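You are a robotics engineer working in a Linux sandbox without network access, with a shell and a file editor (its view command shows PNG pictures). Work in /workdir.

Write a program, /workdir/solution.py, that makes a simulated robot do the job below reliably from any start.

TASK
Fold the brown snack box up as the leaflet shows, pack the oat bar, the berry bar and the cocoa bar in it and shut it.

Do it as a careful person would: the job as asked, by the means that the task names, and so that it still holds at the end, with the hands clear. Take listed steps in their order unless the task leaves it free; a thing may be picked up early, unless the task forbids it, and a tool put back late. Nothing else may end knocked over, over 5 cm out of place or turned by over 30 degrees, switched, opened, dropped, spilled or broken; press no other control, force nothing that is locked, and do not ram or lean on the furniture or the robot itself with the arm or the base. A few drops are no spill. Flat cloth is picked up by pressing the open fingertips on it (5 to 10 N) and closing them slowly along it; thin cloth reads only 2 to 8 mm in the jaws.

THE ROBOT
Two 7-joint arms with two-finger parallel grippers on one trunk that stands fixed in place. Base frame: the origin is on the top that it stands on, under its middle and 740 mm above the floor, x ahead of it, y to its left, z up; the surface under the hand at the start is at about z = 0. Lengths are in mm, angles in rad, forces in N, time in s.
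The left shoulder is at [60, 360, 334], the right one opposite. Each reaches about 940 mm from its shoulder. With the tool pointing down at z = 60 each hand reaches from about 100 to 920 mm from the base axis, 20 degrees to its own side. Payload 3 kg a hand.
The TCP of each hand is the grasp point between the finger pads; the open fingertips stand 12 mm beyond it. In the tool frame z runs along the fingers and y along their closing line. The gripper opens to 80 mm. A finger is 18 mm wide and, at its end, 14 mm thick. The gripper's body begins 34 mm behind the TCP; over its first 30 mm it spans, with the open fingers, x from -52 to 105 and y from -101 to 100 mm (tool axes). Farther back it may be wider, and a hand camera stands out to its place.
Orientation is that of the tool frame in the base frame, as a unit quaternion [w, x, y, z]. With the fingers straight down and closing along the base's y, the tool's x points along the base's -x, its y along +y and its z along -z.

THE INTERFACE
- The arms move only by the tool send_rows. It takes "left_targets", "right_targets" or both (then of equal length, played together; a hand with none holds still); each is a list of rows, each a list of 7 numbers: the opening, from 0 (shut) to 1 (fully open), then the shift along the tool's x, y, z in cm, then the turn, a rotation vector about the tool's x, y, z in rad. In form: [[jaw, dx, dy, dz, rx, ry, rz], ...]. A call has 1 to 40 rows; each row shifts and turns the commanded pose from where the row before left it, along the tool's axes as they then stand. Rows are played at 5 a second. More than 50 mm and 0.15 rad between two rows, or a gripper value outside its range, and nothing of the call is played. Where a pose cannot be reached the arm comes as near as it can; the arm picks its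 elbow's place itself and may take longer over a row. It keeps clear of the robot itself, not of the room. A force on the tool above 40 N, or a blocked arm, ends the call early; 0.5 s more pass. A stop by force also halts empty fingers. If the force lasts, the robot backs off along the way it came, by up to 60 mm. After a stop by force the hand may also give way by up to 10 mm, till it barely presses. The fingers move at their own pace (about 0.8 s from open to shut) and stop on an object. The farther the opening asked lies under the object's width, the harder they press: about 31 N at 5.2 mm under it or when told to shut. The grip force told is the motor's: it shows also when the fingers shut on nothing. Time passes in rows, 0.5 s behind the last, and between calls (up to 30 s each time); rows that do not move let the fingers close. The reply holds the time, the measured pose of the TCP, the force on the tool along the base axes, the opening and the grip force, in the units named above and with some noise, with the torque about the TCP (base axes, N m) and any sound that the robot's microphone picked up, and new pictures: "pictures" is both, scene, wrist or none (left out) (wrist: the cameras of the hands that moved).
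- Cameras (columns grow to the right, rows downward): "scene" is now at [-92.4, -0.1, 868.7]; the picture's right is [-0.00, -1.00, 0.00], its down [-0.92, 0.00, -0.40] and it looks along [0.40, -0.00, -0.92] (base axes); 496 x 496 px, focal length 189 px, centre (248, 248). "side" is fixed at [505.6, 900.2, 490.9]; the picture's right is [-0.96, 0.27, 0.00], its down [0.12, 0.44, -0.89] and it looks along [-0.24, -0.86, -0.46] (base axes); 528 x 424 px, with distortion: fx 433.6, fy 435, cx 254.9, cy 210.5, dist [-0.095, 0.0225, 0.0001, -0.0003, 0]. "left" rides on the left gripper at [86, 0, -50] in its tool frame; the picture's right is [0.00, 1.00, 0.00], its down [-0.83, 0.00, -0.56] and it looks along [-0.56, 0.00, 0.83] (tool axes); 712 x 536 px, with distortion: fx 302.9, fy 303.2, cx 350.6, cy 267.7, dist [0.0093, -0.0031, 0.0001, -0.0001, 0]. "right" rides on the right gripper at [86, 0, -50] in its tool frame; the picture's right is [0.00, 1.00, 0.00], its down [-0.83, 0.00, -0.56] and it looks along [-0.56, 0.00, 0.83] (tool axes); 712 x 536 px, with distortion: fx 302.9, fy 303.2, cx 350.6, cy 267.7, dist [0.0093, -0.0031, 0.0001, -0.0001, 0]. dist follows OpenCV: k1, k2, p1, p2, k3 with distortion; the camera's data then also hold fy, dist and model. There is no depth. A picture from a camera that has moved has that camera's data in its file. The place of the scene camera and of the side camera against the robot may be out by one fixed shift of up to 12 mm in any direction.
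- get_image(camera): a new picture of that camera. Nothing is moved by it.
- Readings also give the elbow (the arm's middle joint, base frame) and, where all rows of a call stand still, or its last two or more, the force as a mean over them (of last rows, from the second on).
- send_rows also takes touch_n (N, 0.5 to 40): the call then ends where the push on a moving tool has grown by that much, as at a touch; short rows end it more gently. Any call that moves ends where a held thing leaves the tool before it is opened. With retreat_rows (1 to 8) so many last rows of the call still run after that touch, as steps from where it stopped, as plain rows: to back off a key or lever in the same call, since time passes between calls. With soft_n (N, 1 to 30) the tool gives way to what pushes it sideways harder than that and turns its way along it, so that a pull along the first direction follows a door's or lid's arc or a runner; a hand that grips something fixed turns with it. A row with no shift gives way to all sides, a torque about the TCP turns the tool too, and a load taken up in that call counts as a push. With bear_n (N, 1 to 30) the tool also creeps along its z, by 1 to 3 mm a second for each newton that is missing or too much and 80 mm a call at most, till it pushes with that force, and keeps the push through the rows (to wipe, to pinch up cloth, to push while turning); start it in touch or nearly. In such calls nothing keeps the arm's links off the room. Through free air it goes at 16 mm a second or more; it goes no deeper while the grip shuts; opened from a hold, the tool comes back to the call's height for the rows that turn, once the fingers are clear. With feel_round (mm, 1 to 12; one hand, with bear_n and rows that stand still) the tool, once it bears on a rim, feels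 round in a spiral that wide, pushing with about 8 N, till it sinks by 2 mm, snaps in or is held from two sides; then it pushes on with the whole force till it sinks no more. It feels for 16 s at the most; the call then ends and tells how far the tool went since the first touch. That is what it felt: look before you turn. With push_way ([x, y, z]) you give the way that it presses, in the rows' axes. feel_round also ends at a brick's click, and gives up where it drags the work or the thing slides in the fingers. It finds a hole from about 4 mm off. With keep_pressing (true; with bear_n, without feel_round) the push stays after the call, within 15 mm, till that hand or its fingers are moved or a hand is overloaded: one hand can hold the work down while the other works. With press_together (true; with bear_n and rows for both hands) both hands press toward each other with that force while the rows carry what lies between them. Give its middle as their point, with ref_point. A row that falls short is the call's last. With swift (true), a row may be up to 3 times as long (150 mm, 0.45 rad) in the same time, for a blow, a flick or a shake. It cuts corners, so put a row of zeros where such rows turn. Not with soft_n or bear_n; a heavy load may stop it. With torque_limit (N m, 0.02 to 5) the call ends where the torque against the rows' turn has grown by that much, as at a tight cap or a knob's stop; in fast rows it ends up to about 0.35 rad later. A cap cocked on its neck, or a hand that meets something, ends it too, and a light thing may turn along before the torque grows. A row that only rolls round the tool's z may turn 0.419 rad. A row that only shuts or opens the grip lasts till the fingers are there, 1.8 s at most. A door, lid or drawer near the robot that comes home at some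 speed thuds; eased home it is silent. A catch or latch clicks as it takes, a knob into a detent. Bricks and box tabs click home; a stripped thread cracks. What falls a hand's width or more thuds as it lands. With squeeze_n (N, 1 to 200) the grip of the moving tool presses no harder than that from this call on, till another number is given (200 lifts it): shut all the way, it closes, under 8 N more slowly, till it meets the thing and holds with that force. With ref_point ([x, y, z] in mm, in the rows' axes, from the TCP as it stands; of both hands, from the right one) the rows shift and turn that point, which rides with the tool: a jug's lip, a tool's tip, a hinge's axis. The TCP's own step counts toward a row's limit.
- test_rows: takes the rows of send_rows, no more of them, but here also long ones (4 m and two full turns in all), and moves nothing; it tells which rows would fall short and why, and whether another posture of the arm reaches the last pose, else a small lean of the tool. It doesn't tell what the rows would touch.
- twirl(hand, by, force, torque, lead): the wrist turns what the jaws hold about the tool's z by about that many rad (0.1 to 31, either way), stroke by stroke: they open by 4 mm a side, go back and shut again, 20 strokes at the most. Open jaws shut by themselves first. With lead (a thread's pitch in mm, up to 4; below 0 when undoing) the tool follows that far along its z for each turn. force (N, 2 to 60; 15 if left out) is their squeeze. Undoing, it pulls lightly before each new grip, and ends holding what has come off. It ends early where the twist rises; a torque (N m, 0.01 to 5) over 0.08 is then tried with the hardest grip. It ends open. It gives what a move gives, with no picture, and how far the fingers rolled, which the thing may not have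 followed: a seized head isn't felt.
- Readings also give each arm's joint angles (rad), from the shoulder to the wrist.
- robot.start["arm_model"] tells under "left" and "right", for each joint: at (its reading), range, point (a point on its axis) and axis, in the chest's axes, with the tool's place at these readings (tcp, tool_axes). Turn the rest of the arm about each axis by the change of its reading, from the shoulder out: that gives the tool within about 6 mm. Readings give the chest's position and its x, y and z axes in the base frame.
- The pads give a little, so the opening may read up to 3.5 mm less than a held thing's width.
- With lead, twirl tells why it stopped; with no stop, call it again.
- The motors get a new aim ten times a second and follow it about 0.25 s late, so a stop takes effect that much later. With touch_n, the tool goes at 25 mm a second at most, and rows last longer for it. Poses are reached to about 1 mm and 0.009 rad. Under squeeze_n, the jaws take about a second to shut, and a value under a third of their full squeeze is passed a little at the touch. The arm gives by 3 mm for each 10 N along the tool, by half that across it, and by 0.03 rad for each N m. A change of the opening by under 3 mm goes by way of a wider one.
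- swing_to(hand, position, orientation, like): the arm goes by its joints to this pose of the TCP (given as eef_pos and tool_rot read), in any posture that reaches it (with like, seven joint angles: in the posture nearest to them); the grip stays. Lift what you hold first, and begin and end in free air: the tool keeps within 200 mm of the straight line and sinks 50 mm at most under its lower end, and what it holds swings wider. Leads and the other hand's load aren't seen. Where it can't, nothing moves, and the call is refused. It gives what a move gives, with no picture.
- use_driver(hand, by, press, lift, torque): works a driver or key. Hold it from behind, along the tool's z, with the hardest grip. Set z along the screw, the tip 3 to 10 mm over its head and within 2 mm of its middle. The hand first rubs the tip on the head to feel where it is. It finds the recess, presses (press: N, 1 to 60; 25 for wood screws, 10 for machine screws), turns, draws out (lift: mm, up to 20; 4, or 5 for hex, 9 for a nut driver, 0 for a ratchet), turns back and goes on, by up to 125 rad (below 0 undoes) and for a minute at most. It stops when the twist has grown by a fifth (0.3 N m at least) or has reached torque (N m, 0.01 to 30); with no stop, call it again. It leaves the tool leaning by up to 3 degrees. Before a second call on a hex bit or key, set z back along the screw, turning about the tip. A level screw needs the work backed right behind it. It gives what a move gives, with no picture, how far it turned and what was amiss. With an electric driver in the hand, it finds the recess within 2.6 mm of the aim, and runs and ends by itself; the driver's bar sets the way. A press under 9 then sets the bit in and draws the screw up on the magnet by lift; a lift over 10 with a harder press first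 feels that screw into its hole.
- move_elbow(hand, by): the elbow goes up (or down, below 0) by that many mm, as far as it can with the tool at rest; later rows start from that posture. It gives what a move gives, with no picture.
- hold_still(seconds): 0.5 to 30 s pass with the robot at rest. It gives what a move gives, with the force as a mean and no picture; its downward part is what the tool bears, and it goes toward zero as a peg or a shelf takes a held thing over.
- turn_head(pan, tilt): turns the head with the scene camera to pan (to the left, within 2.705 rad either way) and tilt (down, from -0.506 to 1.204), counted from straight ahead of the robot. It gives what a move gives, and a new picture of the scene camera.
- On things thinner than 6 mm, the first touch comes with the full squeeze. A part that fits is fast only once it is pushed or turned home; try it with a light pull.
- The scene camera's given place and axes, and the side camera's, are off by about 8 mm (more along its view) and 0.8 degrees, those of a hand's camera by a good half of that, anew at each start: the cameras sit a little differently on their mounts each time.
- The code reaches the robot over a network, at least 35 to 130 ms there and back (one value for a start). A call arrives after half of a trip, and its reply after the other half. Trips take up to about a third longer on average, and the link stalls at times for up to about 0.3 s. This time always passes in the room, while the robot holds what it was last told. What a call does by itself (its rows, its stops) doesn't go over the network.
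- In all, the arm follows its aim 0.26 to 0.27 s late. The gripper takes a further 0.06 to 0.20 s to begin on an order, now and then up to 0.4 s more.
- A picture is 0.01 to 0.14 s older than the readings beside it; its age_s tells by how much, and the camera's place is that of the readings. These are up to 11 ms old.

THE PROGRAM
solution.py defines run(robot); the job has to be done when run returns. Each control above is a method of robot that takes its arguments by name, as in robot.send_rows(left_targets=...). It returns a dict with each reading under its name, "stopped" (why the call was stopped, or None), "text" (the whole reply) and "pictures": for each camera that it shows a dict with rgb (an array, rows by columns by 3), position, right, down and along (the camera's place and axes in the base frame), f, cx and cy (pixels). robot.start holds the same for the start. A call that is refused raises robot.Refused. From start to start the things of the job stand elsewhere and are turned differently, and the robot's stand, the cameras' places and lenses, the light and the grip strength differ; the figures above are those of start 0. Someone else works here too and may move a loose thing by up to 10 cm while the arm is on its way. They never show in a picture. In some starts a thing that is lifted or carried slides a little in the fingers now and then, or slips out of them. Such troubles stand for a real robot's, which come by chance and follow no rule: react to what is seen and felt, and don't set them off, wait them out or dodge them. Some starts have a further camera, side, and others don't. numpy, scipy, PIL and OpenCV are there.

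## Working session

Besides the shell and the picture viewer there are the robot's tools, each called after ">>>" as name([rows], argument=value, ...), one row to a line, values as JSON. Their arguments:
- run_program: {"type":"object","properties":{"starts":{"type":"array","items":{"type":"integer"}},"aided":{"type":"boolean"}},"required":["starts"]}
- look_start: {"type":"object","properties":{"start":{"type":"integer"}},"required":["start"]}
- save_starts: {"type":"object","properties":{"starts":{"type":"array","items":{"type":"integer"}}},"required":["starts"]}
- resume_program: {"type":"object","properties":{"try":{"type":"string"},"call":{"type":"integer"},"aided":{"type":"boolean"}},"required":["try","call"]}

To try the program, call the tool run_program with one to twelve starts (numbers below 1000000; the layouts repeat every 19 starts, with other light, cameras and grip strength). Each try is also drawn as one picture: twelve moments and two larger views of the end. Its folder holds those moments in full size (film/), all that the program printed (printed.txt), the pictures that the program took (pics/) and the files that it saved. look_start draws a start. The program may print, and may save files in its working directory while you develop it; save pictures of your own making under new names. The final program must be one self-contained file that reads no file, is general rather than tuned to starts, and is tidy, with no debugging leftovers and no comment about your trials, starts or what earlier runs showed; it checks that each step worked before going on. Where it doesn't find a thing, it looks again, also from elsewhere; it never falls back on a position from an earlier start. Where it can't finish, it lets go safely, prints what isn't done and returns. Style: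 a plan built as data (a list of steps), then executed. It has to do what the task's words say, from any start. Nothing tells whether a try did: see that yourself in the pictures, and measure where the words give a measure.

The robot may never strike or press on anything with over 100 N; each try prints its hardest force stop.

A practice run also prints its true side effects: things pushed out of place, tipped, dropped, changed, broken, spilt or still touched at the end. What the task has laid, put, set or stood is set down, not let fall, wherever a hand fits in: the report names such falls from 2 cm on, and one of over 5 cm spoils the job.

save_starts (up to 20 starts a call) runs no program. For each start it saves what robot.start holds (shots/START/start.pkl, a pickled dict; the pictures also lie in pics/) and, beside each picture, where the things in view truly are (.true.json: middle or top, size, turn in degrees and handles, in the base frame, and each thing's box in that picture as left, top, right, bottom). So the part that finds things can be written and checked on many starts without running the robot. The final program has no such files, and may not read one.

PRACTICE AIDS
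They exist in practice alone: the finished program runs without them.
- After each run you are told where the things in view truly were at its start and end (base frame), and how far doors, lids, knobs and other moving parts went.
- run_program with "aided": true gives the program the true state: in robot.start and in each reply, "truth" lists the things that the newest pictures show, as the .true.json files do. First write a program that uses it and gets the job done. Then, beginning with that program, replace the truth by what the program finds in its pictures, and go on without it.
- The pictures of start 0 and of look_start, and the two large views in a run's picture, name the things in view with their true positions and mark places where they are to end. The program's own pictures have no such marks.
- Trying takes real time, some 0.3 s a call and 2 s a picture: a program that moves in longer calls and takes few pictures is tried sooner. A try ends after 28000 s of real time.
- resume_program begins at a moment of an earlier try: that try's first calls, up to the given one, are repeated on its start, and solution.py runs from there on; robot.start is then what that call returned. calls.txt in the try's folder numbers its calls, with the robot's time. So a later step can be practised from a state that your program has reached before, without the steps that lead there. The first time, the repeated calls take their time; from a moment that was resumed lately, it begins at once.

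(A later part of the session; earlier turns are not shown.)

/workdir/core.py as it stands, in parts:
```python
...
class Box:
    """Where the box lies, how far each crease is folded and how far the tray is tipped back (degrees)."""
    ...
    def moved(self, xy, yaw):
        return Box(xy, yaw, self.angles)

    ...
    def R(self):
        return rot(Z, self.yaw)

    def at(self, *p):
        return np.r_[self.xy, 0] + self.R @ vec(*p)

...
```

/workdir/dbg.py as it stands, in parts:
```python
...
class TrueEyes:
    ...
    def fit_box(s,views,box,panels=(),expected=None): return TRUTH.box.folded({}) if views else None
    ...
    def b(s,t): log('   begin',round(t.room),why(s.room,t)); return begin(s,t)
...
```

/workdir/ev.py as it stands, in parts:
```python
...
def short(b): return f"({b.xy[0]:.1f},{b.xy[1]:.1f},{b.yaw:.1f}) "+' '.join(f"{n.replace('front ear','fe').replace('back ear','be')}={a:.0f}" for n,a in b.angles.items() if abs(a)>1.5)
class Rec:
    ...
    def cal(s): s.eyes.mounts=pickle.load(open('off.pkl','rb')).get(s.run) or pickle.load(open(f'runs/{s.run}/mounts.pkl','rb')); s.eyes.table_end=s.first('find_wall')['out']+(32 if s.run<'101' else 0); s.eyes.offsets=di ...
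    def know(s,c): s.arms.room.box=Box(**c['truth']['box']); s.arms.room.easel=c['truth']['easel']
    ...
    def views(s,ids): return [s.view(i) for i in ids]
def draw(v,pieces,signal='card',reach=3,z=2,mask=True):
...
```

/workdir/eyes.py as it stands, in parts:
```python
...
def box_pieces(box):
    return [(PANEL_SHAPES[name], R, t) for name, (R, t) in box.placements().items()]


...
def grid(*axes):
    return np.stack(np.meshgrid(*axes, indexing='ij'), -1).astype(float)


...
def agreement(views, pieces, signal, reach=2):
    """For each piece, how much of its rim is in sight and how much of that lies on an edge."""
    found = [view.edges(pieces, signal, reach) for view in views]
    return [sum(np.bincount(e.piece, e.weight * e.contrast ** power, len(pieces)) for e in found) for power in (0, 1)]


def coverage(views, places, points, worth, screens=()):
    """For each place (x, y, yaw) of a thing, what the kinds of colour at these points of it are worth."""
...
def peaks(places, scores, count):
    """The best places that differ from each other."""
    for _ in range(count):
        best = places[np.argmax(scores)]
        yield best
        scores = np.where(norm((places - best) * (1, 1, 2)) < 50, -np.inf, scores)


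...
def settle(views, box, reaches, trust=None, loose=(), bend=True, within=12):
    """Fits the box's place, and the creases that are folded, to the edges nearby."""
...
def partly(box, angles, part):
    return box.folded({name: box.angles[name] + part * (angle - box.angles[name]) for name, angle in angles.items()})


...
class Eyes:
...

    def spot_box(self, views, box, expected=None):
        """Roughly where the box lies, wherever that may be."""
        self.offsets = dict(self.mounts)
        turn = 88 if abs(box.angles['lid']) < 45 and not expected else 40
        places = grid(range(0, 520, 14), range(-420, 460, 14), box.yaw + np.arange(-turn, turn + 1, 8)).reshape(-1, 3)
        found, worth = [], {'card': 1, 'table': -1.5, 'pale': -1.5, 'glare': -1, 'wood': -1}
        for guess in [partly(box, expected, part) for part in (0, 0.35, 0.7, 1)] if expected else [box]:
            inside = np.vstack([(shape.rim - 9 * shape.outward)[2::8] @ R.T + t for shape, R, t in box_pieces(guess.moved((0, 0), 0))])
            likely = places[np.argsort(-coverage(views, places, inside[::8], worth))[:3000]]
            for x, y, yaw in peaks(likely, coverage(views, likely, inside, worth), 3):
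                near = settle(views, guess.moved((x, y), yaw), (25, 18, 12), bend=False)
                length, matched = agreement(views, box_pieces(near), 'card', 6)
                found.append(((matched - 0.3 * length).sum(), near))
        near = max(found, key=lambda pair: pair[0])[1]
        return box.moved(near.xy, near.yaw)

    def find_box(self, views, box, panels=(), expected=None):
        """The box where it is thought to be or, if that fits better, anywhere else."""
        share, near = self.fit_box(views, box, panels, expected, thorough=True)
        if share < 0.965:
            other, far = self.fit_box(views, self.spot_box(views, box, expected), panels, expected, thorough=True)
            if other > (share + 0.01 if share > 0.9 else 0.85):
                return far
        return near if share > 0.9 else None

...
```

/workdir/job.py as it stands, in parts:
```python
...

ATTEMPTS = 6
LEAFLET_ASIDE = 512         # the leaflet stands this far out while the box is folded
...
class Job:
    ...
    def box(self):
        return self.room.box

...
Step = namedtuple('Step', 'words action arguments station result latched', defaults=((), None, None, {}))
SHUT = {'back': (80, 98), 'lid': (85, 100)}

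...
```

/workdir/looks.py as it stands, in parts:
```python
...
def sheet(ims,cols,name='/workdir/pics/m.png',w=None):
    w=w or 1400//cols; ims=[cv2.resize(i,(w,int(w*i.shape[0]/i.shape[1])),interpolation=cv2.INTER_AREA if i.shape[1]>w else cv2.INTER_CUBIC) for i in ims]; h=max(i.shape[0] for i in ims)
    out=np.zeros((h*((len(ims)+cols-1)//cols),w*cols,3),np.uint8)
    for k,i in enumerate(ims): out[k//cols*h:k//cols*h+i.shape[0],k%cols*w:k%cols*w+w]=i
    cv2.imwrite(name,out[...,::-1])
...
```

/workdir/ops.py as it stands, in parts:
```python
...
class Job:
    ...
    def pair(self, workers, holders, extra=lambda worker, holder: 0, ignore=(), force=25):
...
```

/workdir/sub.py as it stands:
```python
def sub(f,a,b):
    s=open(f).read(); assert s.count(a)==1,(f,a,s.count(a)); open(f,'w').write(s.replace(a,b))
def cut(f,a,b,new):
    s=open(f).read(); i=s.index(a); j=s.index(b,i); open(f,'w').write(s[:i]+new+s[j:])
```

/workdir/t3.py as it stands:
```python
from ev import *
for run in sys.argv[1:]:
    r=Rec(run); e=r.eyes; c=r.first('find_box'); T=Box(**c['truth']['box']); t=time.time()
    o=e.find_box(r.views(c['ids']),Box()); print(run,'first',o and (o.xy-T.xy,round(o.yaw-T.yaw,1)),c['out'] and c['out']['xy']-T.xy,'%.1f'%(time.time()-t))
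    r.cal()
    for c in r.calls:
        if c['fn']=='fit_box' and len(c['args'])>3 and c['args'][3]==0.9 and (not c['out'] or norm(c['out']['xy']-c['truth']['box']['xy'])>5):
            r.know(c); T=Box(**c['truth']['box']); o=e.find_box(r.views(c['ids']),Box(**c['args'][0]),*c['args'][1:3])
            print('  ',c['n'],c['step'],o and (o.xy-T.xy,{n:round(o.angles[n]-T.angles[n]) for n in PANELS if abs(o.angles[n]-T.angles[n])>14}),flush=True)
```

```bash
cd /workdir && cat > t4.py <<'E'
from ev import *
r=Rec('109_start57'); e=r.eyes; r.cal()
c=[c for c in r.calls if c['n']==339][0]; r.know(c); T=Box(**c['truth']['box']); V=r.views(c['ids']); b=Box(**c['args'][0]); print(short(b),c['args'][1:]); print(short(T))
s,n=e.fit_box(V,b,*c['args'][1:3],thorough=True); print(s,short(n)); ims=[draw(v,box_pieces(n)) for v in V]
g=e.spot_box(V,b,c['args'][2]); print(short(g))
s,n=e.fit_box(V,g,*c['args'][1:3],thorough=True); print(s,short(n))
s,n=e.fit_box(V,b.moved(T.xy,T.yaw),*c['args'][1:3],thorough=True); print(s,short(n)); ims+=[draw(v,box_pieces(n)) for v in V]
ims[1]=ims[1][300:650,300:765]; ims[3]=ims[3][300:650,300:765]
sheet(ims,2,w=620)
E
OMP_NUM_THREADS=1 python t4.py
```

```text
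(284.1,-59.6,0.1) side+=82 side-=83 fe+=84 fe-=89 be+=87 be-=85 front=42 top=27 inner=19 [('front', 'top', 'inner'), None, 0.9]
(279.8,-92.2,-1.3) side+=82 side-=83 fe+=85 fe-=92 be+=86 be-=84 front=48 top=50
0.9079985612513117 (280.8,-62.8,-1.6) side+=81 side-=82 fe+=84 fe-=89 be+=5 front=88 top=4 inner=36 back=5 wing+=55 wing-=60
(278.3,-133.4,-2.9) side+=82 side-=83 fe+=84 fe-=89 be+=87 be-=85 front=42 top=27 inner=19
0.8881644553526286 (280.3,-101.0,-1.3) side+=81 side-=82 fe+=37 fe-=47 be+=101 be-=100 front=41 top=29 inner=20
0.996970082329167 (280.0,-92.1,-1.3) side+=81 side-=82 fe+=84 fe-=88 be+=87 be-=84 front=48 top=42 inner=9
```

View /workdir/pics/m.png

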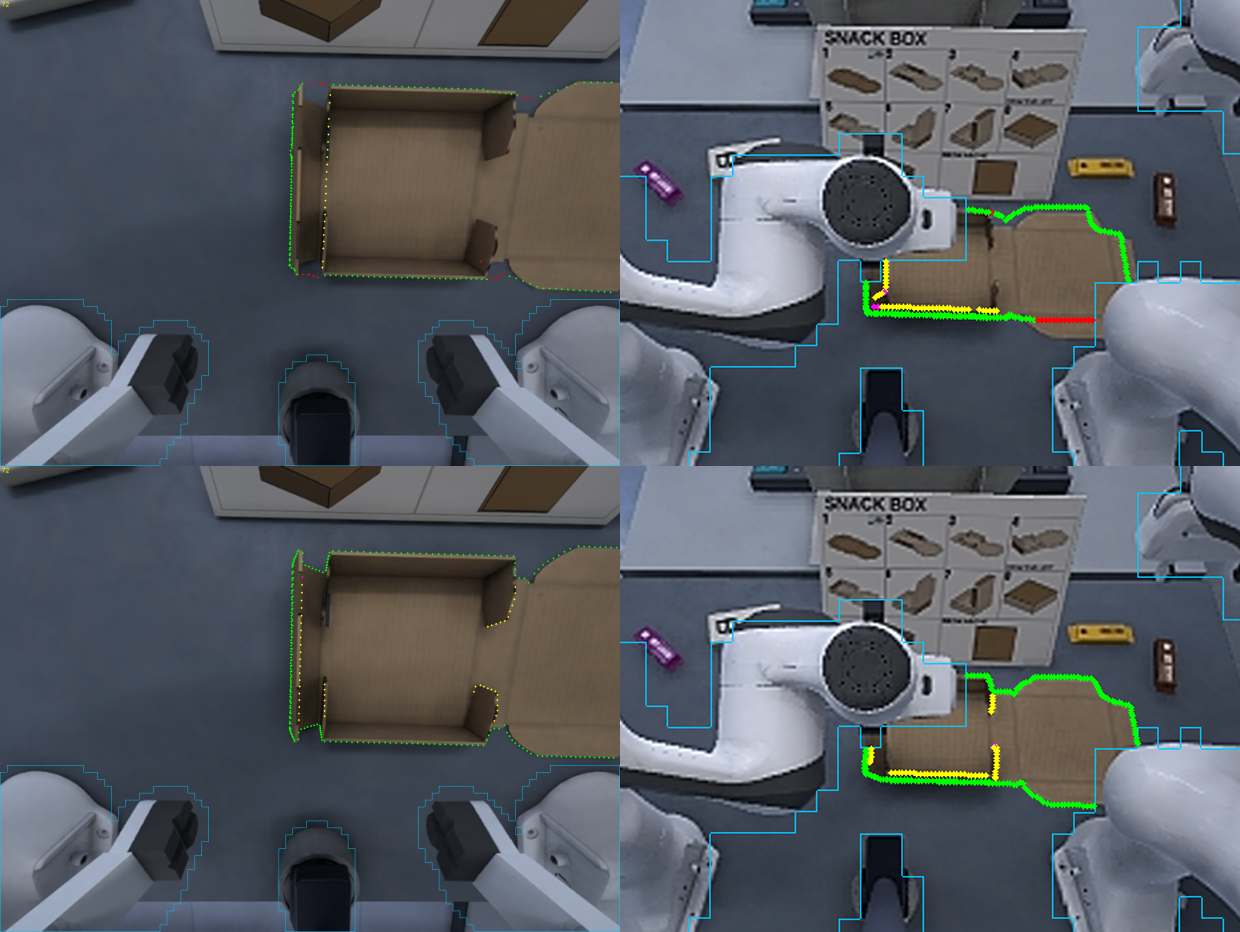

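```bash
cd /workdir && cat > t.py <<'E'
from sub import *
cut('eyes.py','    def spot_box(self','    def find_box(self','''    def spot_box(self, views, box, expected=None):
        """Roughly where the box lies, wherever that may be."""
        def best(guesses, reaches):
            def scored(box):
                length, matched = agreement(views, box_pieces(box), 'card', reaches[-1] / 2)
                return (matched - 0.3 * length).sum(), box

            return max((scored(settle(views, guess, reaches, bend=False)) for guess in guesses), key=lambda pair: pair[0])[1]

        self.offsets = dict(self.mounts)
        turn = 88 if abs(box.angles['lid']) < 45 and not expected else 40
        places = grid(range(0, 520, 14), range(-420, 460, 14), box.yaw + np.arange(-turn, turn + 1, 8)).reshape(-1, 3)
        guesses, worth = [], {'card': 1, 'table': -1.5, 'pale': -1.5, 'glare': -1, 'wood': -1}
        for guess in [partly(box, expected, part) for part in (0, 0.35, 0.7, 1)] if expected else [box]:
            inside = np.vstack([(shape.rim - 9 * shape.outward)[2::8] @ R.T + t for shape, R, t in box_pieces(guess.moved((0, 0), 0))])
            likely = places[np.argsort(-coverage(views, places, inside[::8], worth))[:3000]]
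            guesses += [guess.moved((x, y), yaw) for x, y, yaw in peaks(likely, coverage(views, likely, inside, worth), 3)]
        near = best(guesses, (25, 18, 12))
        near = best([near.moved(near.at(0, v, 0), near.yaw) for v in range(-56, 57, 14)], (12, 9, 6))
        return box.moved(near.xy, near.yaw)

''')
E
python t.py; export OMP_NUM_THREADS=1; (python t3.py 109_start57 109_start28 109_start29 109_start30 109_start31 109_start21 109_start37 > o0 2>&1 &  python t3.py 109_start34 109_start70 109_start71 109_start32 109_start33 > o1 2>&1; wait); cat o0 o1; cat tcal.py
```

```text
109_start57 first (array([ 3.39, -4.18]), np.float64(0.2)) [ 3.01 -5.76] 1.9
   339 13 roll_over (array([0.47, 0.15]), {})
   342 13 roll_over (array([ 0.91, 26.94]), {'back ear+': -81, 'back ear-': -85, 'front': 37, 'top': -38, 'inner': 33, 'wing+': 55, 'wing-': 58})
   345 13 roll_over (array([ 1.2 , 26.16]), {'back ear+': -81, 'back ear-': -85, 'front': 37, 'top': -38, 'inner': 35, 'wing+': 56, 'wing-': 57})
   348 13 roll_over (array([ 1.17, 24.2 ]), {'back ear+': -81, 'back ear-': -84, 'front': 33, 'top': -32, 'inner': 38, 'wing+': 56, 'wing-': 56})
   351 13 roll_over (array([ 1.38, 22.38]), {'back ear+': -74, 'back ear-': -61, 'front': 31, 'top': -30, 'inner': 33, 'wing+': 56, 'wing-': 54})
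109_start28 first (array([-0.62,  5.72]), np.float64(-0.2)) [-0.39  4.61] 1.9
109_start29 first (array([ 0.72, -1.57]), np.float64(-0.4)) [ 0.47 -3.59] 1.9
109_start30 first (array([ 3.53, -3.3 ]), np.float64(-0.5)) [ 2.97 -5.78] 1.5
109_start31 first (array([3.48, 5.09]), np.float64(-0.1)) [1.37 0.4 ] 1.5
109_start21 first (array([ 2.75, -3.5 ]), np.float64(-0.1)) [2.51 0.75] 1.2
109_start37 first (array([ 2.06, -7.17]), np.float64(0.3)) [ 2.49 -7.2 ] 1.2
109_start34 first (array([-0.25, -5.54]), np.float64(0.4)) [-0.64 -2.7 ] 1.7
   371 13 roll_over (array([-0.08, -0.29]), {})
   408 13 roll_over (array([ 0.21, -1.04]), {})
   411 13 roll_over (array([ 2.02, 26.77]), {'back ear+': -75, 'back ear-': -74, 'front': 38, 'top': -40, 'inner': 33, 'wing+': 59, 'wing-': 58})
   414 13 roll_over (array([ 2.44, 24.34]), {'back ear+': -75, 'back ear-': -76, 'front': 34, 'top': -34, 'inner': 36, 'wing+': 58, 'wing-': 56})
   417 13 roll_over (array([ 2.67, 23.36]), {'back ear+': -75, 'back ear-': -78, 'front': 33, 'top': -33, 'inner': 33, 'wing+': 58, 'wing-': 54})
   420 13 roll_over (array([ 2.84, 20.75]), {'back ear+': -51, 'back ear-': -55, 'front': 29, 'top': -30, 'inner': 34, 'wing+': 58, 'wing-': 52})
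109_start70 first (array([-2.29, -2.56]), np.float64(0.3)) [-3.42 -8.91] 1.3
   373 13 roll_over (array([-0.85, -1.68]), {})
109_start71 first (array([-1.09,  3.24]), np.float64(-0.5)) [-2.54 52.08] 1.2
   126 6 fold_side side+ (array([-0.84,  0.59]), {})
   399 13 roll_over (array([-0.53, -0.09]), {})
   460 13 roll_over (array([0.01, 5.11]), {})
109_start32 first (array([-1.87,  0.68]), np.float64(-0.5)) [-0.53 -0.1 ] 1.4
109_start33 first (array([-3.03,  3.36]), np.float64(-0.1)) [-2.58  4.21] 1.3
   113 6 fold_side side+ (array([0.5 , 0.65]), {})
from ev import *
for run in sys.argv[1:]:
    try: r=Rec(run); c=r.first('calibrate')
    except Exception as e: continue
    vs=r.views(c['ids']); T=Box(**c['truth']['box']); r.arms.room.easel=c['truth']['easel']; t=time.time()
    b0=Box(c['args'][0]['xy'],c['args'][0]['yaw'])
    b=r.eyes.calibrate(vs,b0)
    sh=[np.sum(agreement([v for v in vs if v.camera==cam],box_pieces(b or T),'card'),1) for cam in MOUNTING]
    print(run,'start err',np.round(b0.xy-T.xy),'->',b and (np.round(b.xy-T.xy,1),round(b.yaw-T.yaw,1)),[f'{m:.0f}/{l:.0f}' for l,m in sh],r.eyes.offsets['scene'].round(1),f'{time.time()-t:.0f}s',flush=True)
```

```bash
cd /workdir && export OMP_NUM_THREADS=1; (python tcal.py 109_start57 109_start28 109_start29 108_start71 > o0 2>&1 &  python tcal.py 109_start34 109_start70 109_start71 109_start32 > o1 2>&1; wait); cat o0 o1; cat > mkfinal.sh <<'E'
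cat core.py arms.py ways.py eyes.py job.py > solution.py
python -c "import solution" && python -m pyflakes solution.py 2>/dev/null | head; wc -l solution.py; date
E
sh mkfinal.sh; grep -n "debug\|ROLL_WAY" solution.py
```

```text
109_start57 start err [ 3. -6.] -> (array([-0.1, -0. ]), np.float64(0.1)) ['604/612', '694/703', '164/169'] [ -1.2   3.6 -13.   -0.3  -0.1   0.1] 4s
109_start28 start err [-1.  4.] -> (array([-0.3,  0.4]), np.float64(0.0)) ['668/673', '768/773', '195/197'] [ 5.4  1.4  8.7 -0.1  0.6 -0. ] 4s
109_start29 start err [ 0. -3.] -> (array([-0.7, -1.1]), np.float64(-0.1)) ['817/824', '782/790', '245/247'] [-1.7  3.  -4.9  0.3 -0.7 -0.4] 4s
109_start34 start err [-1. -2.] -> (array([-0.7,  0.1]), np.float64(0.1)) ['614/621', '625/631', '194/198'] [ 1.7  1.7  0.8 -0.3  0.6  0.2] 4s
109_start70 start err [-6. -5.] -> (array([-1.2, -0.6]), np.float64(-0.3)) ['440/442', '561/566', '162/164'] [-1.2 -1.4 11.7  0.9 -0.2  0.7] 3s
109_start71 start err [-1.  8.] -> (array([-0.6,  1. ]), np.float64(-0.0)) ['615/621', '569/584', '179/182'] [ 4.8  4.8 -4.7 -0.9  0.9 -0.2] 3s
109_start32 start err [-3. -3.] -> (array([-1.9, -0.1]), np.float64(-0.4)) ['433/436', '560/568', '159/160'] [ 0.4 -2.5  5.4  0.9 -0.1  0. ] 3s
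2110 solution.py
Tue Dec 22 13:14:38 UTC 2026
```

```bash
cd /workdir && python - <<'E'
from sub import *
sub('job.py',"ATTEMPTS = 6","ATTEMPTS = 8")
sub('job.py',"'lid': (85, 100)}","'lid': (84, 100)}")
E
sh mkfinal.sh
```

```text
2110 solution.py
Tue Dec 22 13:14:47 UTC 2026
```

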